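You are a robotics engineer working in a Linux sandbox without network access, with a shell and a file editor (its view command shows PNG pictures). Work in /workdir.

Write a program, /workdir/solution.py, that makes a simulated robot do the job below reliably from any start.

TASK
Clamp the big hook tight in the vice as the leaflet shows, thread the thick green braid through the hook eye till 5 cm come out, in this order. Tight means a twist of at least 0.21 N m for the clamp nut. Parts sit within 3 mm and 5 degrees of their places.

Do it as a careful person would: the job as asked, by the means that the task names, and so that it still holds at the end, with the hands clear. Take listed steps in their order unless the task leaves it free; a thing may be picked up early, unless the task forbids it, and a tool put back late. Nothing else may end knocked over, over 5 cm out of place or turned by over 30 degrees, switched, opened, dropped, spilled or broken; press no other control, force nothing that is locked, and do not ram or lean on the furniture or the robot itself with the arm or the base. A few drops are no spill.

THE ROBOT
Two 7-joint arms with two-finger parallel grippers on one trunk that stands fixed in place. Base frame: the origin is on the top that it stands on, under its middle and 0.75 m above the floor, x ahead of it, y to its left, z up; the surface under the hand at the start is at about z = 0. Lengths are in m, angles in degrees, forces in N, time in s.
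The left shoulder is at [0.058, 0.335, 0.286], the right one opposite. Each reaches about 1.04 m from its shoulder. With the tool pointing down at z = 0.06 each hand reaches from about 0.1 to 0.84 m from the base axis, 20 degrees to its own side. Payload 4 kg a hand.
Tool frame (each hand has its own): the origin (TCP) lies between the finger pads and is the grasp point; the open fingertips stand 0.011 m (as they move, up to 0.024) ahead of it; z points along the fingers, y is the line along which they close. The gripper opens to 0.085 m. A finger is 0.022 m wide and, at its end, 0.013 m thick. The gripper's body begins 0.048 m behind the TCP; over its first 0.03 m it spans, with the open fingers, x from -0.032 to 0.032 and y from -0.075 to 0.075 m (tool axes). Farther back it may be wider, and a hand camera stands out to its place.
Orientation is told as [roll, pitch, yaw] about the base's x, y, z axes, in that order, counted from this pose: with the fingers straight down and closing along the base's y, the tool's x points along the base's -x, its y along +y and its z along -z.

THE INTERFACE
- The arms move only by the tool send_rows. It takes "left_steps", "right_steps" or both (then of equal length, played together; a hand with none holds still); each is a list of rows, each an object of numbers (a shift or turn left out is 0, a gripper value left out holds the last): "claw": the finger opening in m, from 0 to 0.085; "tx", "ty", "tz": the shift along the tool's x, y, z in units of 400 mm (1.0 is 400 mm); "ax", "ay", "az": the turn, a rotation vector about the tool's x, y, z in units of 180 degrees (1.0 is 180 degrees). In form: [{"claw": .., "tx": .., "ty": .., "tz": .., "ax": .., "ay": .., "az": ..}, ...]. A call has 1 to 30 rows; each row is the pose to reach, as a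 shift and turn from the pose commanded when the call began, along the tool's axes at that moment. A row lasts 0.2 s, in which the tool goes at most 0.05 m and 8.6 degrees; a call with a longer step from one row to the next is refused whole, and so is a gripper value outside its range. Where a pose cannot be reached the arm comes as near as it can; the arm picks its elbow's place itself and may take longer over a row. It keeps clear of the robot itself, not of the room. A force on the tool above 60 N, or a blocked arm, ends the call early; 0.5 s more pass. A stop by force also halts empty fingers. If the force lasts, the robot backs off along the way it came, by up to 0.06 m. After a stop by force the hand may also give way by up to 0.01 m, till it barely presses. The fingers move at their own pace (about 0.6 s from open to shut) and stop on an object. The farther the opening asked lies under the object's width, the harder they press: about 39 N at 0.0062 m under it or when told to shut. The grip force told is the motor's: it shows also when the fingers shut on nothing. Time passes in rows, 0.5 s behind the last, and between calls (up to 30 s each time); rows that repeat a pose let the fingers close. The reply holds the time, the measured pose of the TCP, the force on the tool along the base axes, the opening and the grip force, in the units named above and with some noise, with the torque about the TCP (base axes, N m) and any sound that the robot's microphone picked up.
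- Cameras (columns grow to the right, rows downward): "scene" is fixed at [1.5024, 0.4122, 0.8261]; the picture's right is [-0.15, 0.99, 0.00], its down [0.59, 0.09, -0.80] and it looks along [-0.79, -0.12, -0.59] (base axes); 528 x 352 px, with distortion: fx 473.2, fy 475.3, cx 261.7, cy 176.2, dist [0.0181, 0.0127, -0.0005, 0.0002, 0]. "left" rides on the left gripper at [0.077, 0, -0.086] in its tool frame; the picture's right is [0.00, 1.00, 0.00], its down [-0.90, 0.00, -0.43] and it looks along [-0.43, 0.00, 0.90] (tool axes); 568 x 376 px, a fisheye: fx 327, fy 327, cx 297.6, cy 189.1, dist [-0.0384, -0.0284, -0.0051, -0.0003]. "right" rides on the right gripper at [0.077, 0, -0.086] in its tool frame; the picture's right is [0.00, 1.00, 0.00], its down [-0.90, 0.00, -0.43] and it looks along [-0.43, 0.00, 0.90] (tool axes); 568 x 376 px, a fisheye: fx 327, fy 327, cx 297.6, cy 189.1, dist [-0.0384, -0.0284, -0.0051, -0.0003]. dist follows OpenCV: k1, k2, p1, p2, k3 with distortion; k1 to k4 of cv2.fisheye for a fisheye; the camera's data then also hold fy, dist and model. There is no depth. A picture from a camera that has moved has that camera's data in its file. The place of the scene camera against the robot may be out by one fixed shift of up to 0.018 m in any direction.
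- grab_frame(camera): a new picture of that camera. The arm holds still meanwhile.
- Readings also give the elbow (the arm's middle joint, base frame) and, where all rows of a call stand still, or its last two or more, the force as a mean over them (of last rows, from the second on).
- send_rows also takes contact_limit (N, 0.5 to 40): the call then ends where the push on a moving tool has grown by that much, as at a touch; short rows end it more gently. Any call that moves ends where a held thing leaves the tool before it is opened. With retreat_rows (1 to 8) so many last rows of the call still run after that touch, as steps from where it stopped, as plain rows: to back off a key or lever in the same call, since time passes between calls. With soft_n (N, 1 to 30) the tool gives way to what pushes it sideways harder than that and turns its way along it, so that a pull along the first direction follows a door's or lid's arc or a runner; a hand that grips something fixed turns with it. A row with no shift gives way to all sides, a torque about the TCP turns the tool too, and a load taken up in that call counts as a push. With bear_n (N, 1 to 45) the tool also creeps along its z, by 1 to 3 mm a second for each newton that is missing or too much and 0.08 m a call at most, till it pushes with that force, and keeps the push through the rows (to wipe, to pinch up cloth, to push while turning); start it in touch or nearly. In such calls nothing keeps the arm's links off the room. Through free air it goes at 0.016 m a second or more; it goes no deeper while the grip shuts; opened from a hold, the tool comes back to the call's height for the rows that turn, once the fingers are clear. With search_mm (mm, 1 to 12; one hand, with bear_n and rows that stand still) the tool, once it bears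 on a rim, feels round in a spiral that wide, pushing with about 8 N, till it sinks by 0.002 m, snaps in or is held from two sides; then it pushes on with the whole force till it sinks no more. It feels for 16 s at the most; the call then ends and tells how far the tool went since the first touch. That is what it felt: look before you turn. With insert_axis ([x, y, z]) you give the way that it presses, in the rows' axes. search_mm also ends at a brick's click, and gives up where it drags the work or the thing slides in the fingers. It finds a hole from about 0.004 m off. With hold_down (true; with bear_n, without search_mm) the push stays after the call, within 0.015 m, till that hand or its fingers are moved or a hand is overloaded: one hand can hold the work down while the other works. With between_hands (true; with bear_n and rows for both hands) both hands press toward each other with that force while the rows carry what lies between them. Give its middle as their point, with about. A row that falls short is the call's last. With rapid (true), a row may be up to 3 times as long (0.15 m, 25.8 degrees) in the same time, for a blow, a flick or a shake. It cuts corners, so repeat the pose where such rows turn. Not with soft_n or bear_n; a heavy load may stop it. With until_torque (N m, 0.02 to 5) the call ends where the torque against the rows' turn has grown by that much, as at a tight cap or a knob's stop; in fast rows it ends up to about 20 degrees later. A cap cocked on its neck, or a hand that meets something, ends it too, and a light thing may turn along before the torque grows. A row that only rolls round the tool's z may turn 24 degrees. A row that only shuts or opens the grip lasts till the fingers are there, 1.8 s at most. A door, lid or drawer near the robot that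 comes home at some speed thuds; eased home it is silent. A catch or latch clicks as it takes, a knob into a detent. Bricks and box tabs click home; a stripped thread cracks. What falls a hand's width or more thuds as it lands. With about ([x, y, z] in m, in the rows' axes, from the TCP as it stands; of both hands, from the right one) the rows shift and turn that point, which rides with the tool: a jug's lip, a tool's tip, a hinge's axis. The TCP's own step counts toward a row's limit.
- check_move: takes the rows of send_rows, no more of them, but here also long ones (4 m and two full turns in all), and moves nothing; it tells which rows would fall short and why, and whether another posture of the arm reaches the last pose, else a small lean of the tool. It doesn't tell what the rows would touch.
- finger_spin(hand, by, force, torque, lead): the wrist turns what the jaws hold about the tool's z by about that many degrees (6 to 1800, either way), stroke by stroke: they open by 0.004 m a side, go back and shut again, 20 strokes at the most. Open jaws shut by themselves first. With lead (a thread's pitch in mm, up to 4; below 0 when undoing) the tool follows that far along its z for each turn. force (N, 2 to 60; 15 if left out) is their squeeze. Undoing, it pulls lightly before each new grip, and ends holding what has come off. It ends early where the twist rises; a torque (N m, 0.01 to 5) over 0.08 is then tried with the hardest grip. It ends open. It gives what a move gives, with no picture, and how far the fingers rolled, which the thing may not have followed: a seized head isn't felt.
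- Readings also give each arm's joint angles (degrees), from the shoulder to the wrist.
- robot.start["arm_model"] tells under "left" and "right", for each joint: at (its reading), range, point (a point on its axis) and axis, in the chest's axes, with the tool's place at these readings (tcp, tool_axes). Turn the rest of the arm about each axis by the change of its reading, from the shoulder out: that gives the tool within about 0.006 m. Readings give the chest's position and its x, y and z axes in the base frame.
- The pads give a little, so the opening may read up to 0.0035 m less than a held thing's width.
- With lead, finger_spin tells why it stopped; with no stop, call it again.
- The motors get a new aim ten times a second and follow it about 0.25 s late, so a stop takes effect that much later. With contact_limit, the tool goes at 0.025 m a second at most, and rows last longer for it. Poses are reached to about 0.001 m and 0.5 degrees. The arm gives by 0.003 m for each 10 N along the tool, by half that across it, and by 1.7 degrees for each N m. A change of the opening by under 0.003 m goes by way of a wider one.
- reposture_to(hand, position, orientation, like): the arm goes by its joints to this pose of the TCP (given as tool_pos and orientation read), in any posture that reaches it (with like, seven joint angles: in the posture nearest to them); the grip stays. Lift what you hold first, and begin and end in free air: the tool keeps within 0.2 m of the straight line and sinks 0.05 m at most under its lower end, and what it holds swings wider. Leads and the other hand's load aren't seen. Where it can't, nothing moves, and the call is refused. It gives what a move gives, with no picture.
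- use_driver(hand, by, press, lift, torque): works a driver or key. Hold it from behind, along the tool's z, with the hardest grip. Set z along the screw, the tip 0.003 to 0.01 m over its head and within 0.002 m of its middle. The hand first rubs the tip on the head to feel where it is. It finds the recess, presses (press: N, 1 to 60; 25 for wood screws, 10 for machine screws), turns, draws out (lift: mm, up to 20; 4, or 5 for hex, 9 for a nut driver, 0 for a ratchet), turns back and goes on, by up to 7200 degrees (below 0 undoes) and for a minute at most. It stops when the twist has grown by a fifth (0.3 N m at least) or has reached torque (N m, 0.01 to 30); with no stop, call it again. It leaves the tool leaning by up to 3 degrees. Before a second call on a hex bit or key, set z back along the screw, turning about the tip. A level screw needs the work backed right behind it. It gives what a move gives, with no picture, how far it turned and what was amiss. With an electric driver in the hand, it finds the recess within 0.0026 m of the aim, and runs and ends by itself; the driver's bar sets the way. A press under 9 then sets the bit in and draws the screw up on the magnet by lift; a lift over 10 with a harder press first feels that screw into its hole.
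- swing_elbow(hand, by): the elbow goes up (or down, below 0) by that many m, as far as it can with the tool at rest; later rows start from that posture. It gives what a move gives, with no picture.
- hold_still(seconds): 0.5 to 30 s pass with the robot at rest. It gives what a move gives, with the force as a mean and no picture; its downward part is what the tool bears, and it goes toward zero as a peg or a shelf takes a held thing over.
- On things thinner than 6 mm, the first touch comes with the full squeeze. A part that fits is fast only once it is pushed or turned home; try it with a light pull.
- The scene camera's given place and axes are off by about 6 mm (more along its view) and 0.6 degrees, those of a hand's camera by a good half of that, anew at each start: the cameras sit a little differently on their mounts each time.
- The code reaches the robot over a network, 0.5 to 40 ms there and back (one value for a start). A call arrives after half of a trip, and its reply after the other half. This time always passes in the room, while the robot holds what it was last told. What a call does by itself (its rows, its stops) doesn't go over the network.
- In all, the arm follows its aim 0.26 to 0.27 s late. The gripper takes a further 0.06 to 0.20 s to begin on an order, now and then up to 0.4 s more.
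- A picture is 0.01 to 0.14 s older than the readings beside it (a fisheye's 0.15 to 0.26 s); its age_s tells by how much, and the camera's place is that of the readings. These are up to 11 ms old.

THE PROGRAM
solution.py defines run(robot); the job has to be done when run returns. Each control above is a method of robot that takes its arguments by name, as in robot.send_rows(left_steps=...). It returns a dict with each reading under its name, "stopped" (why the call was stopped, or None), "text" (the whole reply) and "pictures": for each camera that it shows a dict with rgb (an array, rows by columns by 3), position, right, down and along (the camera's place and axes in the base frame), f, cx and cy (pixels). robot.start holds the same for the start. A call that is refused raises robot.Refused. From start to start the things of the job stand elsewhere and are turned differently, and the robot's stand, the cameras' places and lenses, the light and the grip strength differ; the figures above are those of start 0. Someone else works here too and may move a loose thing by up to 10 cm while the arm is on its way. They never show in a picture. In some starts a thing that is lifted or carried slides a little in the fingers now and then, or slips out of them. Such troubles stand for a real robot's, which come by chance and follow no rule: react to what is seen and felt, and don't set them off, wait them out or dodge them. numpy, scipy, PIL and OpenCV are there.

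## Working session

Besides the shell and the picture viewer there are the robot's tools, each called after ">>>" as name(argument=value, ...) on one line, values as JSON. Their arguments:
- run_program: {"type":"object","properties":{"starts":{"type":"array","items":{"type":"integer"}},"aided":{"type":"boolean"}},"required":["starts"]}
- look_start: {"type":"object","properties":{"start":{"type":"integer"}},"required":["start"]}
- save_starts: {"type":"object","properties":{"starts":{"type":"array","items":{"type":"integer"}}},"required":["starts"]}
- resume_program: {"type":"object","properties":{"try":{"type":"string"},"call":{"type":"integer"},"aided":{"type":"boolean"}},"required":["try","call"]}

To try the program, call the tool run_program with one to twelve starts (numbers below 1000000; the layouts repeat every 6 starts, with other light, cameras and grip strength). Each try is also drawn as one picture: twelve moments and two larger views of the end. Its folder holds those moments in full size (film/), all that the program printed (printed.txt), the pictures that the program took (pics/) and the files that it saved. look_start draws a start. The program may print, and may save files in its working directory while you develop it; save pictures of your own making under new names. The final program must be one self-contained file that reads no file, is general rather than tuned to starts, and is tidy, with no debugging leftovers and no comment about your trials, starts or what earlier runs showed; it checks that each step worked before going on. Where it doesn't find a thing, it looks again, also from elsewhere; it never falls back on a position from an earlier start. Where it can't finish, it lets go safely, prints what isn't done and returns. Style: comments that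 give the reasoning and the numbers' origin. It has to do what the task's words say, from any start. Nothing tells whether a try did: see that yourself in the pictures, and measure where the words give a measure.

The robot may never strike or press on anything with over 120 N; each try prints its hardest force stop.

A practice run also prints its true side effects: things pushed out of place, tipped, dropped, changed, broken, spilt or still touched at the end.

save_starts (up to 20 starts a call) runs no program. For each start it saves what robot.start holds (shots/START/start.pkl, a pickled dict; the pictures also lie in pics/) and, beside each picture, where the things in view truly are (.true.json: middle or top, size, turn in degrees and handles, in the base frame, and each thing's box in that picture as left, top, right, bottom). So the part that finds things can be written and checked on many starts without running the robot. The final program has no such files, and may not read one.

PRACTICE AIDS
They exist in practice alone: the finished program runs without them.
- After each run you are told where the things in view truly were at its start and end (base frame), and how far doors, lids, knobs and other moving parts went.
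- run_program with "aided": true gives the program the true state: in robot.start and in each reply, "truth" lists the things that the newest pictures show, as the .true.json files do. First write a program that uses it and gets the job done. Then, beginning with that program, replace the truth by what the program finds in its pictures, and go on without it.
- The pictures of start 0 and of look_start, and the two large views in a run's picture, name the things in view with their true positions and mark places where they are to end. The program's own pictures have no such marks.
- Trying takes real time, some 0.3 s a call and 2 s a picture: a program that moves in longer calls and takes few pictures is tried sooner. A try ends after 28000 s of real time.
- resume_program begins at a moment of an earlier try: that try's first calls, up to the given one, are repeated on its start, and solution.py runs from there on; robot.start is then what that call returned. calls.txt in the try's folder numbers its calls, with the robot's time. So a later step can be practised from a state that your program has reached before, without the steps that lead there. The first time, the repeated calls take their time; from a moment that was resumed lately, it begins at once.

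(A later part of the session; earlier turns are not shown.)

View /workdir/v/a.png

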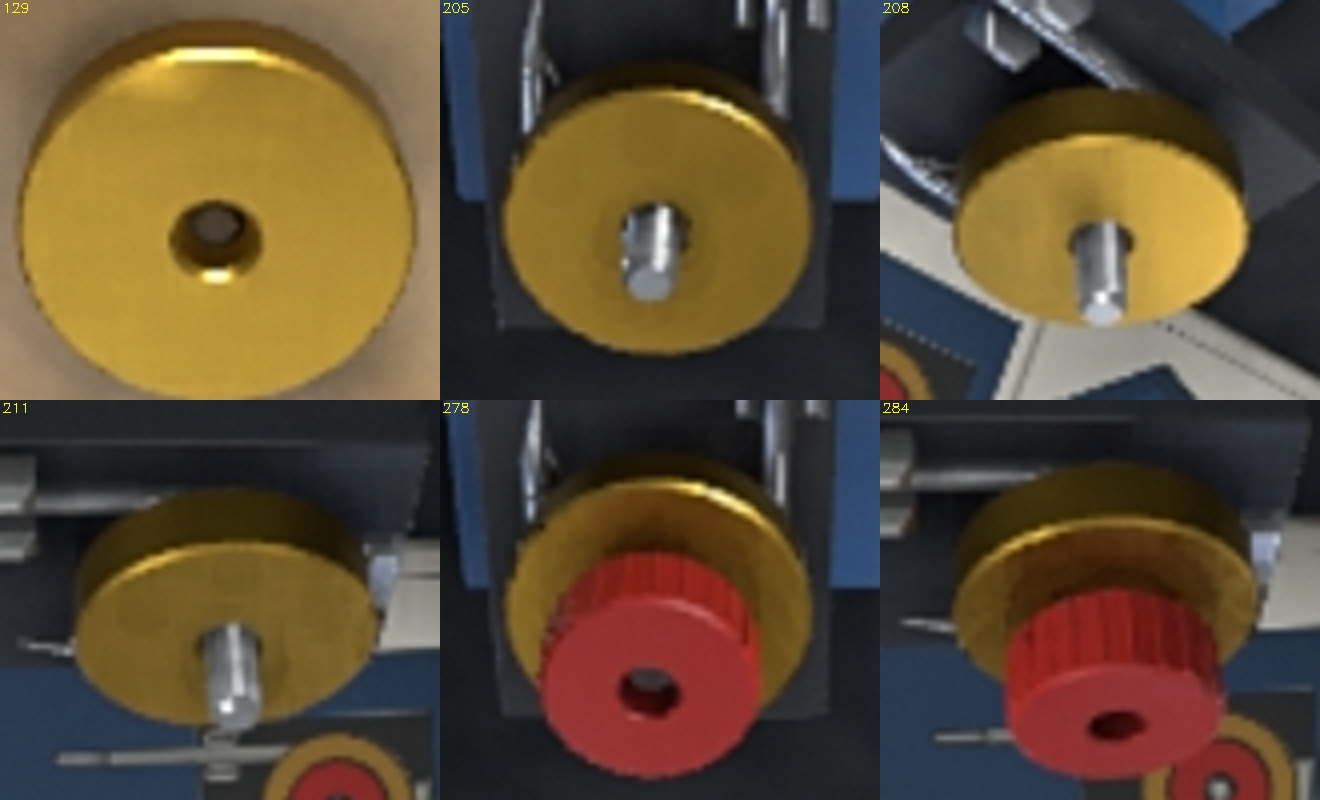

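View /workdir/runs/071_start61234/film.png

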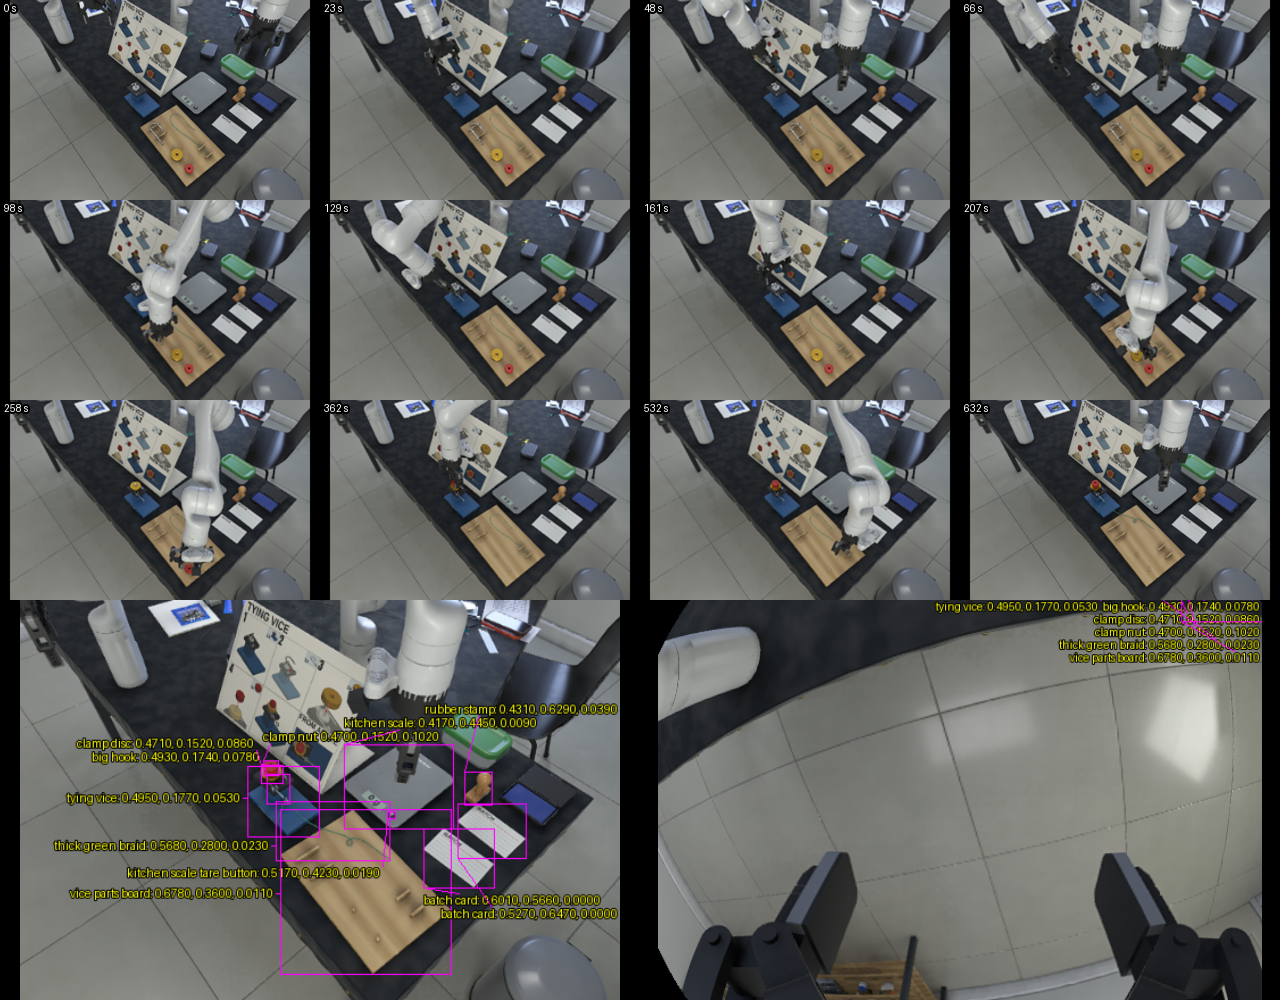

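```bash
cd /workdir && md5sum solution.py final.py && cat parts/b_vision.py | sed -n 1,309p
```

```text
5ce82695df2cd251747978fa51b4c9e7  solution.py
5ce82695df2cd251747978fa51b4c9e7  final.py
# ---------------------------------------------------------------- pictures

# Colours are differences of logarithms, which a change of brightness leaves alone.
# Typical values: nut red 0.9 (wood 0.2), brass yellow 0.9 (wood 0.3), vice blue 0.6
# (table 0.07).  DARK and LIGHT go by red alone, in which the vice's blue is dark too.
RED, YELLOW, BLUE, DARK, LIGHT = range(5)


def grey_balance(rgb):
    """Gains that take a camera's colour cast out, from a wide view: most of the room is grey."""
    pixels = cv2.blur(np.asarray(rgb, np.float32), (5, 5)).reshape(-1, 3)
    logs = np.log(pixels + 1)
    tints = logs - logs.mean(axis=1, keepdims=True)
    # Dark pixels are mostly grain, and burnt-out ones have lost their tint.
    usable = (pixels.min(axis=1) > 25) & (pixels.max(axis=1) < 240)
    cast = np.zeros(3)
    for width in (0.2, 0.1, 0.1):
        weights = usable * np.exp(-np.sum((tints - cast) ** 2, axis=1) / width ** 2)
        cast = weights @ tints / max(weights.sum(), 1)
    return np.exp(-cast).astype(np.float32)


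class View:
    """A fisheye picture and the way between its pixels and the base frame."""

    def __init__(self, picture, tool, mount, gains):
        """mount is the camera's pose in the tool's frame, and gains its grey balance."""
        self.rgb, self.gains = np.asarray(picture["rgb"], np.uint8), gains
        self.tool, self.camera = tool, tool @ mount
        self.focal = np.array([picture["f"], picture["fy"]])
        self.centre = np.array([picture["cx"], picture["cy"]])
        self.lens = np.r_[np.asarray(picture["dist"])[3::-1], 1.0]
        self.smooth = cv2.GaussianBlur(self.rgb * gains, (0, 0), 0.6)
        self.light = 2 * cv2.GaussianBlur(self.smooth.mean(axis=2), (0, 0), 8) + 30
        # 8 grey levels are added so that the grain of dark pixels does not pass for colour.
        r, g, b = np.moveaxis(np.log(self.smooth + 8), -1, 0)
        self.colours = np.dstack([r - g, g - b, b - r, -r, r])

    def project(self, points):
        """Pixels of base-frame points; far outside the picture for those beyond the lens."""
        local = (np.asarray(points) - self.camera.pos) @ self.camera.rot
        off_axis = np.arctan2(np.linalg.norm(local[..., :2], axis=-1), local[..., 2])
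        radius = np.where(off_axis < 1.2, off_axis * np.polyval(self.lens, off_axis ** 2), 9.0)
        return unit(local[..., :2]) * radius[..., None] * self.focal + self.centre

    def own_rays(self, pixels):
        flat = (np.asarray(pixels, float) - self.centre) / self.focal
        radius = np.linalg.norm(flat, axis=-1, keepdims=True)
        off_axis = radius
        for _ in range(12):
            off_axis = radius / np.polyval(self.lens, np.minimum(off_axis, 1.2) ** 2)
        return np.concatenate([unit(flat) * np.sin(off_axis), np.cos(off_axis)], axis=-1)

    def rays(self, pixels):
        return self.own_rays(pixels) @ self.camera.rot.T

    def at_height(self, pixels, z):
        rays = self.rays(pixels)
        return self.camera.pos + rays * (z - self.camera.pos[2]) / rays[..., 2:]

    def sees(self, pixels):
        return np.all((pixels > 2) & (pixels < np.array(self.rgb.shape[1::-1]) - 3), axis=-1)

    @staticmethod
    def sample(image, pixels):
        """Values of an image (of up to four layers) at a grid of pixels."""
        grid = np.atleast_3d(pixels).astype(np.float32) if pixels.ndim == 3 else pixels[None].astype(np.float32)
        values = cv2.remap(image, grid, None, cv2.INTER_LINEAR, borderMode=cv2.BORDER_REPLICATE)
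        return values if pixels.ndim == 3 else values[0]

    def colour_at(self, colour, points):
        return self.sample(self.colours[..., colour], self.project(points))


class Plan:
    """A picture redrawn as a map of the plane at height z, one pixel to the mm."""

    def __init__(self, view, z, half=0.25):
        middle = view.at_height(view.centre, z)
        self.corner = middle - half * (X + Y)
        steps = np.arange(int(2 * half / MM))
        self.view = view
        self.pixels = view.project(self.place(np.dstack(np.meshgrid(steps, steps))))
        self.seen = view.sees(self.pixels)

    def place(self, cells):
        cells = np.asarray(cells, float)
        return self.corner + MM * (cells[..., :1] * X + cells[..., 1:] * Y)

    def layer(self, image):
        return self.view.sample(image, self.pixels)

    def blobs(self, colour, level, least, most):
        """Bounding rectangles (middle, sides, angle) of the patches of a colour, by area in mm^2."""
        mask = (self.layer(self.view.colours[..., colour]) > level) & self.seen
        mask = cv2.morphologyEx(mask.astype(np.uint8), cv2.MORPH_OPEN, np.ones((3, 3), np.uint8))
        outlines, _ = cv2.findContours(mask, cv2.RETR_EXTERNAL, cv2.CHAIN_APPROX_SIMPLE)
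        boxes = [cv2.minAreaRect(o) for o in outlines if least < cv2.contourArea(o) < most]
        return [(self.place(middle), np.array(sides) * MM, angle) for middle, sides, angle in boxes]


# ---------------------------------------------------------------- camera mounts

def told_camera(picture):
    axes = np.array([picture["right"], picture["down"], picture["along"]]).T
    return Pose(picture["position"], Rotation.from_matrix(axes).as_matrix())


def find_mount(views, told):
    """How a camera really sits on its hand, starting from the told mount.

    The two rays to a feature seen in two pictures must meet.  Returns the mount under which
    they meet best, and how many features then agree within a pixel.
    """
    sift = cv2.SIFT_create(contrastThreshold=0.02, enable_precise_upscale=True)
    found = [sift.detectAndCompute(cv2.cvtColor(v.rgb, cv2.COLOR_RGB2GRAY), None) for v in views]
    rays = [v.own_rays([k.pt for k in keys]) if keys else None for v, (keys, _) in zip(views, found)]
    pairs = []
    for i, (keys, looks) in enumerate(found):
        for j in range(i):
            if len(keys) < 2 or len(found[j][0]) < 2:
                continue
            for best, second in cv2.BFMatcher().knnMatch(looks, found[j][1], k=2):
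                # Large features shift with the point of view, so only small ones count.
                if best.distance < 0.75 * second.distance and keys[best.queryIdx].size < 8:
                    pairs.append((i, j, rays[i][best.queryIdx], rays[j][best.trainIdx]))
    if len(pairs) < 50:
        return told, 0
    first, second, own_a, own_b = (np.array(column) for column in zip(*pairs))

    def misses(error):
        """For each pair the gap between the rays in pixels, and whether it is worth using."""
        cameras = [v.tool @ told.nudged(error) for v in views]
        places, axes = np.array([c.pos for c in cameras]), np.array([c.rot for c in cameras])
        a, b = np.einsum("nij,nj->ni", axes[first], own_a), np.einsum("nij,nj->ni", axes[second], own_b)
        base, across = places[second] - places[first], np.cross(a, b)
        sine = np.maximum(np.linalg.norm(across, axis=1), 1e-6)
        ranges = np.array([np.sum(np.cross(base, ray) * across, 1) for ray in (b, a)]) / sine ** 2
        gap = np.sum(base * across, 1) / sine / np.maximum(np.hypot(*ranges), 1e-6) * views[0].focal[0]
        # Nearer than 0.14 m are only the robot's own fingers; beyond 0.8 m is the room.
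        return gap, (ranges.min(0) > 0.14) & (ranges.max(0) < 0.8) & (sine > 0.1)

    usual = np.r_[[4 * MM] * 3, [np.radians(0.35)] * 3]      # the mounts' stated error
    error = np.zeros(6)
    for gate, grain in ((14, 2.0), (3, 0.5), (1, 0.3)):
        gap, usable = misses(error)
        use = usable & (np.abs(gap) < gate)
        error = least_squares(lambda e: np.r_[misses(e)[0][use], 0.3 * e / usual], error,
                              loss="cauchy", f_scale=grain, x_scale=usual).x
    return told.nudged(error), int(use.sum())


# ---------------------------------------------------------------- shapes

# Each shape is a function of the camera's place in the part's own frame.  It returns points
# of the part's outline, the outward direction there, and the colour that falls off outward.
# All sizes were measured on the parts.

def circle(radius, z, count=48):
    angles = np.linspace(0, 2 * np.pi, count, endpoint=False)
    outward = np.c_[np.cos(angles), np.sin(angles), np.zeros(count)]
    return outward * radius + z * Z, outward


def joined(*pieces):
    return (np.vstack([p[0] for p in pieces]), np.vstack([p[1] for p in pieces]),
            np.concatenate([np.full(len(p[0]), p[2]) for p in pieces]))


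def wire_outline(line, radius, eye):
    """Steel is lighter than the table and the vice."""
    tangent = unit(np.gradient(line, axis=0))
    side = unit(np.cross(tangent, line - eye))
    return np.vstack([line + radius * side, line - radius * side]), np.vstack([side, -side]), LIGHT


# The vice's frame: origin on the table under the stud, x along the hook's shank toward its eye.
BASE_MIDDLE, BASE_HALF, BASE_TOP = 35.3 * MM, np.array([75 * MM, 47.5 * MM]), 12 * MM
PLATE_TOP, STUD_TOP = 76 * MM, 106 * MM
HEAD = np.array([[-35 * MM, -30 * MM, BASE_TOP], [44 * MM, 30 * MM, PLATE_TOP]])      # a box round the grey head


def base_shape(eye):
    pieces = []
    for outward, along in ((X, Y), (-X, Y), (Y, X), (-Y, X)):
        reach, length = BASE_HALF @ np.abs(outward[:2]), BASE_HALF @ along[:2] - 5 * MM
        edge = BASE_MIDDLE * X + reach * outward + np.linspace(-length, length, int(length / 0.002))[:, None] * along
        wall_seen = (eye - edge[0]) @ outward > 0
        pieces.append((edge + (0 if wall_seen else BASE_TOP) * Z, np.tile(outward, (len(edge), 1)), BLUE))
    return joined(*pieces)


# The hook's frame: origin in the middle of the bend, x along the shank, z up when it lies as
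# the leaflet shows.  The eye stands upright, so its axis is y.
BEND, WIRE = 19.2 * MM, 1.8 * MM
EYE = np.array([77.5 * MM, -BEND, 0])
EYE_RING, EYE_WIRE = 6.65 * MM, 1.65 * MM


def hook_line(shank_end):
    """The wire's middle line from the barb round the bend to a place on the shank."""
    arc = np.radians(np.arange(90, 270, 6))
    point, shank = np.arange(0.016, 0.001, -0.002), np.arange(0, shank_end, 0.002)
    return np.vstack([point[:, None] * X + BEND * Y, BEND * np.c_[np.cos(arc), np.sin(arc), 0 * arc],
                      shank[:, None] * X - BEND * Y])


def ring_line():
    arc = np.radians(np.arange(-150, 151, 12))
    return EYE + EYE_RING * np.c_[np.cos(arc), 0 * arc, np.sin(arc)]


def hook_shape(eye):
    return joined(wire_outline(hook_line(0.068), WIRE, eye), wire_outline(ring_line(), EYE_WIRE, eye))


def bend_shape(eye):
    """The part of the hook that the fingers do not hide."""
    return joined(wire_outline(hook_line(0.046), WIRE, eye))


def eye_shape(eye):
    """The part of the hook that stands out of the vice."""
    shank = np.arange(0.044, 0.068, 0.002)[:, None] * X - BEND * Y
    return joined(wire_outline(shank, WIRE, eye), wire_outline(ring_line(), EYE_WIRE, eye))


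def about(point, shape):
    """The same shape with its origin moved to this point, so that a fit turns it there."""
    def moved(eye):
        points, outward, colours = shape(eye + point)
        return points - point, outward, colours
    return moved


# ---------------------------------------------------------------- fitting a shape

def edge_profiles(view, shape, pose, offsets):
    """How strong an edge is at each offset (pixels) across each point of the outline.

    Also returns how far each point moves outward, in pixels, for each of the pose's six
    freedoms and for a shift of the camera along its view.
    """
    points, outward, colours = shape(pose.inverse()(view.camera.pos))
    pixels = view.project(pose(points))
    normal = unit(view.project(pose(points + 0.1 * MM * outward)) - pixels)
    small = 1e-5
    moved = [pose.nudged(small * step)(points) for step in np.eye(6)]
    moved.append(pose(points) - small * view.camera.rot[:, 2])
    slopes = np.array([np.sum((view.project(m) - pixels) * normal, axis=1) / small for m in moved]).T

    def drop(image, span):
        inner, outer = (pixels[:, None] + (offsets[None, :, None] + d) * normal[:, None] for d in (-span, span))
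        return view.sample(image, inner) - view.sample(image, outer)

    # The plain values tell where an edge is; the colours, which smear it, only whose it is.
    strength = np.linalg.norm(drop(view.smooth, 1), axis=-1) / view.sample(view.light, pixels)[:, None]
    for colour in set(colours):
        rows = colours == colour
        strength[rows] *= np.clip(drop(view.colours[..., colour], 2.5)[rows] / 0.2, 0, 1)
    seen = view.sees(pixels)
    return strength[seen], slopes[seen], len(points)


def fit_shape(views, shape, guess, shift, tilt=(0, 0, 0), depth=0.0):
    """Move a shape onto the edges in the pictures.

    shift (mm), tilt (degrees) and depth (mm, of the cameras along their view) tell how far
    the guess may be off.  Returns the pose, the share of its outline that lies on edges, and
    the depth correction.  Many trial poses are scored first, so that clutter cannot capture
    the fit; least squares on the nearest edges then finishes it.
    """
    spread = np.r_[np.broadcast_to(shift, 3) * MM, np.radians(tilt), depth * MM]
    offsets = np.arange(-40, 40.01, 0.5)
    random = np.random.default_rng(0)
    told = [v.camera for v in views]
    total, share = np.zeros(7), 0.0
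    for width in (1.0, 0.4, 0.15, 0, 0, 0):
        pose = guess.nudged(spread * total)
        for view, camera in zip(views, told):
            view.camera = camera.shifted(camera.rot[:, 2] * spread[6] * total[6])
        parts = [edge_profiles(v, shape, pose, offsets) for v in views]
        strength, slopes = np.vstack([p[0] for p in parts]), np.vstack([p[1] for p in parts]) * spread
        if len(strength) < 10:
            break
        rows = np.arange(len(strength))
        if width:
            # An edge counts fully from a step of 0.25; wide searches see it blurred.
            votes = cv2.GaussianBlur(np.tanh(strength / 0.25), (0, 0), sigmaX=0.1 + 3 * width, sigmaY=0.01)
            steps = np.vstack([np.zeros(7), random.uniform(-width, width, (4000, 7)) * (spread > 0)])
            cells = np.clip(np.rint((steps @ slopes.T - offsets[0]) / 0.5), 0, len(offsets) - 1).astype(int)
            score = votes[rows, cells].mean(axis=1) - 0.01 * np.sum((total + steps) ** 2, axis=1)
            total = total + steps[np.argmax(score)]
        else:
            near = np.abs(offsets) <= 2
            local = strength[:, near]
            peak = local.argmax(axis=1)
            on_edge = (peak > 0) & (peak < local.shape[1] - 1) & (local.max(axis=1) > 0.07)
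            left, top, right = (local[rows, np.clip(peak + d, 0, local.shape[1] - 1)] for d in (-1, 0, 1))
            miss = offsets[near][peak] + 0.25 * (right - left) / np.maximum(2 * top - left - right, 1e-6)
            weight = on_edge * np.tanh(top / 0.25) / (1 + (miss / 0.8) ** 2)
            total = total + np.linalg.solve((slopes.T * weight) @ slopes + np.eye(7),
                                            (slopes.T * weight) @ miss - total)
            share = float(np.sum(on_edge & (np.abs(miss) < 1.2))) / sum(p[2] for p in parts)
    for view, camera in zip(views, told):
        view.camera = camera
    return guess.nudged(spread * total), share, spread[6] * total[6]
```

```bash
cd /workdir && cat parts/c_find.py parts/d_braid.py; sed -n 268,302p parts/f_job.py; grep -n -E "open\(|pickle|truth|import os|print\(" solution.py
```

```text
# ---------------------------------------------------------------- vice and parts

BOARD_TOP, REST_TOP = 9 * MM, 21 * MM       # the parts board, and the rests that stand on it
TIP = 24 * MM                               # how far the shut fingertips stand ahead of the TCP
ASLANT = 8                                  # on flat ground the hook's upright eye tips it by 5 degrees
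CLEARLY = 0.06                              # two fits of one pose differ by less in their share


def blue_as_expected(view, vice):
    """The share of the base that looks as it should: blue, but for where the head hides it."""
    corner = np.r_[BASE_HALF - 6 * MM, 0]
    top = grid(-corner, corner) + [BASE_MIDDLE, 0, BASE_TOP]
    sight = vice.inverse()(view.camera.pos) - top
    crossing = top + sight * (PLATE_TOP - 6 * MM - BASE_TOP) / sight[:, 2:]
    hidden = np.all((HEAD[0] < crossing) & (crossing < HEAD[1]), axis=1)
    return np.mean(hidden != (view.colour_at(BLUE, vice(top)) > 0.3))


def find_vice(view):
    """The vice's frame from a picture taken high above it, or None."""
    for middle, sides, angle in Plan(view, BASE_TOP, 0.3).blobs(BLUE, 0.35, 4000, 22000):
        # The head hides a part of the base, but the patch must still span its length and width.
        if np.abs(np.sort(sides)[::-1] - 2 * BASE_HALF).max() > 0.025:
            continue
        guess = holding(BASE_MIDDLE * X + BASE_TOP * Z, middle, turn(Z, angle + 90 * np.argmax(sides)))
        vice, share, _ = fit_shape([view], base_shape, guess, (20, 20, 0), (0, 0, 10))
        # The outline is alike both ways round, but the head stands on one end only.
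        both = [vice, vice @ Pose(2 * BASE_MIDDLE * X, turn(Z, 180))]
        matches = [blue_as_expected(view, way) for way in both]
        if share > 0.3 and max(matches) > max(0.8, min(matches) + 0.1):
            return both[np.argmax(matches)]
    return None


def on_wood(view, points):
    """Whether the ground at these points has the board's colour: blue -0.45, where the table has 0.07."""
    return view.colour_at(BLUE, points) < -0.2


def level_or_aslant(views, shape, middle, pose, share):
    """A fallen part may lie aslant on a rest or an edge.  That counts if it fits clearly better."""
    tipped, tipped_share, _ = fit_shape(views, about(middle, shape), pose @ Pose(middle), (4, 4, 10), (22, 22, 4))
    if tipped_share > share + CLEARLY and tipped.slant > ASLANT:
        return tipped @ Pose(-middle), tipped_share
    return pose, share


class Round:
    """Disc or nut.  Its frame has the origin in the middle of its foot and z up its bore."""

    grip = np.zeros(3)

    def __init__(self, name, radius, height, waist, bore, colour, reach, seat):
        """waist: where the wall's full radius begins.  reach: how far the fingertips stand
        ahead of the TCP at this width.  seat: the foot's height when it is set on the stud."""
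        self.name, self.radius, self.height, self.waist = name, radius, height, waist
        self.bore, self.colour, self.reach = bore, colour, reach
        self.width, self.opening = 2 * radius, 2 * radius + 0.022
        # Turned so, the fingers come down between the vice's fork and its heel stop.
        self.seat = Pose(seat * Z, turn(Z, -45))
        self.entry = STUD_TOP - seat
        self.body = np.vstack([circle(radius, z)[0] for z in (0, height)])

    def shape(self, eye):
        rim, outward = circle(self.radius, self.height - 0.3 * MM)
        wall_seen = np.sum((eye - rim) * outward, axis=1) > 0
        rim[wall_seen, 2] = self.waist
        return joined((rim, outward, self.colour), (*circle(self.bore, self.height, 16), DARK))

    def guesses(self, view):
        """Patches of its colour and size.  Glare bleaches the colour, so paler patches count as well."""
        face, places = np.pi * (self.radius / MM) ** 2, []
        for plan in (Plan(view, ground + self.height) for ground in (BOARD_TOP, PLATE_TOP)):
            for level in (0.62, 0.5, 0.4):
                for middle, sides, _ in plan.blobs(self.colour, level, 0.6 * face, 2.2 * face):
                    new = all(np.linalg.norm(middle - place) > self.radius / 2 for place in places)
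                    if new and 0.8 < sides.min() / self.width < 1.25:
                        places.append(middle)
                        yield fit_shape([view], self.shape, Pose(middle - self.height * Z), (10, 10, 0))[0]

    def fit_lying(self, views, guess):
        pose, share, _ = fit_shape(views, self.shape, Pose(guess.pos), (6, 6, 10))
        return level_or_aslant(views, self.shape, self.height / 2 * Z, pose, share)

    def fit_held(self, view, guess):
        # The pads centre it; it can slide along them and tip about the line between them.
        return fit_shape([view], self.shape, guess, (8, 1.5, 8), (0, 12, 0))[:2]

    def fit_seated(self, views, guess):
        return fit_shape(views, self.shape, guess, (2, 2, 14))[:2]

    def grasps(self, pose, shoulder, attempt):
        """Where the fingertips go, and the headings that serve, best first.

        They stop just short of the ground, or at half height where the vice is in their way.
        With the camera outward, the hand can lean for reach.  Each attempt comes from another
        side; a part that lies aslant is first tried by its level diameter.
        """
        outward = (pose.pos - shoulder) * [1, 1, 0]
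        heading = bearing(outward) - 45 * attempt
        if pose.slant > ASLANT and attempt < 2:
            heading = bearing(pose.rot[:, 2] * np.sign(pose.rot[:, 2] @ outward))
        turns = np.array(sorted(range(-150, 181, 30), key=abs))
        return [(pose(z * Z), heading + turns) for z in (max(self.waist / 2, 1.5 * MM), self.height / 2)]

    def in_fingers(self, pose):
        """Its pose in the tool's frame once the pads have centred it and set it square to them."""
        up = unit(pose.rot[:, 2] * [1, 0, 1])
        return Pose(pose.pos * [1, 0, 1], np.c_[np.cross(-Y, up), -Y, up])


def steel_map(plan):
    """Where a thin thing is greyer than the wood or paint round it, or lighter than the table."""
    flat = plan.layer(plan.view.rgb)
    here, around = (np.log(image * plan.view.gains + 8) for image in (flat, cv2.medianBlur(flat, 15)))
    tint_here, tint_around = here[..., 0] - here[..., 2], around[..., 0] - around[..., 2]
    greyer = (tint_around - tint_here) / 0.25 * np.clip(tint_around / 0.25, -1, 1)
    lighter = (here - around).min(axis=2) / 0.6 * (np.abs(tint_around) < 0.25) * (np.abs(tint_here) < 0.25)
    braid = cv2.dilate(plan.layer(braid_strength(plan.view)), np.ones((5, 5), np.uint8))
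    return (np.clip(np.maximum(greyer, lighter), 0, 1) * plan.seen * (braid == 0)).astype(np.float32)


class Hook:
    """The hook, lying the same way up as in the vice."""

    name, width, opening, reach = "big hook", 4 * MM, 0.016, TIP
    seat = Pose((PLATE_TOP + 2 * MM) * Z)
    entry = 12 * MM                         # the fork's prongs are the first thing it can meet
    grip = 62 * MM * X - BEND * Y           # the stretch of shank that stands free of rests and vice
    body = np.vstack([hook_line(0.07), ring_line()])

    def guesses(self, view):
        """Turn and slide a drawing of the hook over the steel map."""
        line = np.vstack([hook_line(EYE[0] + EYE_RING), np.arange(0.018, 0.028, 0.002)[:, None] * X + BEND * Y])
        middle = (line.max(axis=0) + line.min(axis=0)) / 2
        for z in (REST_TOP + 2 * MM, BOARD_TOP + 3 * MM, 3 * MM):
            plan = Plan(view, z, 0.22)
            steel = steel_map(plan)
            matches = []
            for yaw in range(0, 360, 4):
                drawing = np.zeros((135, 135), np.float32)
                for cell in np.rint((line - middle) @ turn(Z, yaw).T / MM + 67).astype(int):
                    drawing[cell[1], cell[0]] += 1 / len(line)
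                drawing = cv2.GaussianBlur(drawing, (0, 0), 1.2) - cv2.GaussianBlur(drawing, (0, 0), 5)
                _, score, _, cell = cv2.minMaxLoc(cv2.filter2D(steel, -1, drawing))
                matches.append((score, yaw, cell))
            score, yaw, cell = max(matches)
            if score > 0.25:                # the hook scores about 0.45, clutter seldom over 0.2
                yield holding(middle, plan.place(cell), turn(Z, yaw))

    def fit_lying(self, views, guess):
        # On wood it is the steel's bluer colour that tells its edges from those of rests and shadows.
        points, outward, _ = hook_shape(Z)
        colours = np.where(on_wood(views[1], guess(points + 5 * MM * outward)), BLUE, LIGHT)

        def shape(eye):
            return *hook_shape(eye)[:2], colours

        pose, share, _ = fit_shape(views, shape, guess, (6, 6, 8), (0, 5, 5))
        # On its rests it lies level and at a known height, which makes the fit finer.
        on_rests = Pose([*pose.pos[:2], REST_TOP + 2 * MM], turn(Z, pose.yaw))
        on_rests, rests_share, _ = fit_shape(views, shape, on_rests, (5, 5, 0), (0, 0, 3))
        if rests_share > share - CLEARLY:
            pose, share = on_rests, rests_share
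        return level_or_aslant(views, shape, 0.03 * X, pose, share)

    def fit_held(self, view, guess):
        shape = about(self.grip, bend_shape)
        pose, share, _ = fit_shape([view], shape, guess @ Pose(self.grip), (8, 0.5, 4), (1, 12, 1))
        return pose @ Pose(-self.grip), share

    def fit_seated(self, views, guess):
        return fit_shape(views, hook_shape, guess, (5, 5, 6), (3, 5, 5))[:2]

    def grasps(self, pose, shoulder, attempt):
        """The fingertips go 8 mm under the shank, and the camera over the bend.

        Where something keeps them from their place, they take hold nearer to the bend.
        """
        backs = np.roll(np.arange(0, 0.06, 0.006), -3 * max(attempt - 1, 0))
        return [(pose(self.grip - back * X) - 8 * MM * Z, [pose.yaw + 180]) for back in backs]

    def in_fingers(self, pose):
        """Its pose in the tool's frame once the pads have centred the shank and turned it along them."""
        return holding(self.grip, pose(self.grip) * [1, 0, 1], turn(Z, 180 - pose.yaw) @ pose.rot)


HOOK = Hook()
DISC = Round("clamp disc", 23.6 * MM, 12 * MM, 0.0, 5.2 * MM, YELLOW, reach=21.5 * MM, seat=PLATE_TOP + 4 * MM)
# The nut slides 6 mm onto the stud's plain tip before the thread begins.
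NUT = Round("clamp nut", 15.9 * MM, 19 * MM, 6.4 * MM, 4.3 * MM, RED, reach=23.5 * MM, seat=STUD_TOP - 6 * MM)


# ---------------------------------------------------------------- the braid

GLINT = 8       # pixels; a glint leaves a gap this long in the green


def braid_strength(view):
    """How much greener each pixel is than its surroundings; 0 where it is not braid.

    Close up the braid stands out by about 0.3 on wood, table and vice alike, and from 0.3 m
    by 0.1.  The median over 21 pixels removes green things that are wider than it ever looks.
    """
    r, g, b = np.moveaxis(np.log(view.smooth + 8), -1, 0)
    green = np.clip((g - (r + b) / 2) * 160 + 100, 92, 255)      # red counts as no less green than grey
    strength = (green - cv2.medianBlur(np.rint(green).astype(np.uint8), 21)) / 160
    # Brass is green by this measure too, but redder; so is the vice's wall, but bluer.
    strength[(g - r < -0.12) | (g - b < -0.2)] = 0
    count, labels = cv2.connectedComponents((strength > 0.045).astype(np.uint8))
    # Wood in glare turns yellow, but never greener than red, as most of the braid is.
    sure = np.bincount(labels[(strength > 0.08) & (g - r > -0.01)], minlength=count) >= 20
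    nearby = cv2.dilate(strength, np.ones((7, 7), np.uint8))
    return strength * sure[labels] * (strength > 0.3 * nearby)


def braid_ends(view):
    """Each end of green line in a picture, as pixels along its middle from the tip inward.

    At an end, the green pixels nearby all lie to one side.  Where the braid only passes out
    of sight it seems to end as well; a second picture tells the two apart.
    """
    strength = braid_strength(view)
    cells = np.argwhere(strength > 0)[:, ::-1].astype(float)
    if len(cells) < 12:
        return []
    weights, tree = strength[strength > 0], KDTree(cells)
    neighbours = tree.sparse_distance_matrix(tree, GLINT, output_type="coo_matrix").tocsr()
    lopsided = np.array([np.linalg.norm(cells[near].mean(axis=0) - cell)
                         for cell, near in zip(cells, tree.query_ball_point(cells, 14))])
    lines = []
    while lopsided.max() > 5:
        start = np.argmax(lopsided)
        way = dijkstra(neighbours, indices=start, limit=204)
        lopsided[way < 14] = 0
        line, reached = [], 4
        for low in range(4, 200, 2):
            band = np.nonzero((way >= low) & (way < low + 4))[0]
            # Where another stretch of braid crosses, the line keeps straight on; it is 10 pixels wide at the most.
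            aside = np.zeros(len(band))
            if len(line) >= 4:
                ahead = line[-1] + (low - reached) * unit(line[-1] - line[-8:][0])
                aside = np.linalg.norm(cells[band] - ahead, axis=1)
            if np.any(aside < 7):
                line.append(np.average(cells[band], axis=0, weights=weights[band] * np.exp(-(aside / 4) ** 2)))
                reached = low
            elif low - reached > GLINT:
                break
        if len(line) < 6:
            continue
        # The tip is where the green has faded to half, along the line's last stretch.
        onward = line[0] + np.arange(0, 12, 0.25)[:, None] * unit(line[0] - line[4])
        fade = view.sample(strength, onward)
        tip = onward[np.nonzero(fade >= 0.5 * fade[0])[0][-1]]
        if view.sees(tip):
            lines.append(np.vstack([tip, line]))
    return lines


def meeting(view_a, pixels_a, view_b, pixels_b):
    """Where the rays of two pictures pass nearest to each other, and the gap between them."""
    a, b = view_a.rays(pixels_a), view_b.rays(pixels_b)
    base, across = view_b.camera.pos - view_a.camera.pos, np.cross(a, b)
    reach_a, reach_b = (np.sum(np.cross(base, ray) * across, -1, keepdims=True)
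                        / np.maximum(np.sum(across ** 2, -1, keepdims=True), 1e-9) for ray in (b, a))
    on_a, on_b = view_a.camera.pos + reach_a * a, view_b.camera.pos + reach_b * b
    return (on_a + on_b) / 2, np.linalg.norm(on_a - on_b, axis=-1)


def along(line, distances):
    """The points of a line at these distances from its beginning."""
    travelled = np.r_[0, np.cumsum(np.linalg.norm(np.diff(line, axis=0), axis=1))]
    return np.stack([np.interp(distances, travelled, column) for column in line.T], axis=-1)


def length(line):
    return float(np.linalg.norm(np.diff(line, axis=0), axis=1).sum())


def ends_in_space(first, second):
    """The ends of the braid that both pictures show, as lines in the base frame, tip first.

    From the tip on, each pixel of the first line is paired with the pixel of the second whose
    ray meets its own nearest to the point before.  Lines that are not the same soon part.
    """
    ends, others = [], [along(line, np.arange(0, length(line), 0.5)) for line in braid_ends(second)]
    for line in braid_ends(first):
        for other in others:
            tip, gap = meeting(first, line[0], second, other[0])
            if gap > 2.5 * MM or np.linalg.norm(first.project(tip) - line[0]) > 5:
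                continue
            end = [tip]
            for pixel in along(line, np.arange(2, length(line), 2)):
                points, gaps = meeting(first, pixel, second, other)
                steps = np.linalg.norm(points - end[-1], axis=1)
                best = np.argmin(gaps + 0.15 * steps)
                if gaps[best] > 1.5 * MM or steps[best] > 8 * MM:
                    break
                end.append(points[best])
            if len(end) >= 7:
                ends.append(savgol_filter(end, 7, 1, axis=0))
    return ends


def line_through(views, eye):
    """The braid from the eye outward (toward -y), in the eye's frame; empty if the eye is.

    It is followed through the places that are green in all three pictures: two may agree by
    chance.  The first picture shows the eye edge-on, the others show what is inside it.
    """
    charts = [braid_strength(view) for view in views]

    def green(points):
        values = [view.sample(chart, view.project(eye(points))) for view, chart in zip(views, charts)]
        return np.maximum(np.array(values) - 0.05, 0)       # less than that is the blur beside it

    if not green(grid([-3 * MM, -MM, -5 * MM], [3 * MM, MM, 0], 0.5 * MM))[1:].all(axis=0).any():
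        return np.zeros((0, 3))
    line, steps = [np.zeros(3)], grid([-8 * MM] * 3, [8 * MM] * 3, MM)
    for distance in np.arange(4 * MM, 0.1, 2 * MM):
        near = line[-1] + steps
        onward = (np.abs(np.linalg.norm(near, axis=1) - distance) < MM) & (near[:, 1] < -2 * MM)
        weights = green(near).min(axis=0) * onward
        if weights.any():
            line.append(np.average(near, axis=0, weights=weights))
    return np.array(line)


        self.bench.let_go()

    def put(self, part, held):
        """Lower the held part onto its seat; tells whether it got there."""
        hand, bench = self.hand, self.bench
        above = Pose((STUD_TOP + 0.014) * Z, part.seat.rot)
        bench.carry(bench.vice @ above @ held.inverse())
        for _ in range(3):
            view = hand.look()
            if not hand.holds(part):
                raise Slipped()
            if not bench.follow_vice([view]):
                bench.vice = bench.locate_vice()
                hand.travel(bench.vice @ above @ held.inverse(), step=0.025)
                continue
            # The part may have slid in the fingers on the way, or on the try before.
            pose, share = part.fit_held(view, view.tool @ held)
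            if share > 0.35:
                held = view.tool.inverse() @ pose
            high, over, goal = (bench.vice @ place @ held.inverse() for place in (
                above, part.seat.shifted((part.entry + 6 * MM) * Z), part.seat.shifted(-5 * MM * Z)))
            hand.move(high, over, step=0.01)
            hand.settle(over)
            for _ in range(3):
                free = hand.reading("contact_force")
                hand.move(goal, step=0.003, touch=4)
                if hand.pose.pos[2] < goal.pos[2] + 8 * MM:
                    return True
                # A chamfer pushes the part the way it has to go: follow, by the arm's give and more.
                aside = 0.6 * MM * unit((hand.reading("contact_force") - free) * [1, 1, 0])
                goal = goal.shifted(aside)
                hand.move(hand.pose.shifted(aside + 2 * MM * Z))
            hand.move(high, step=0.01)
        return False

1253:                print(f"The {part.name} slipped out of the fingers.")
1583:                print("The braid slipped out of the fingers.")
1600:        print("The hook is clamped tight and the braid hangs through its eye.")
1602:        print(f"Not done: {', '.join(name for name, _ in steps)} ({trouble}).")
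1606:        print(f"The hands are not clear ({trouble}).")
```

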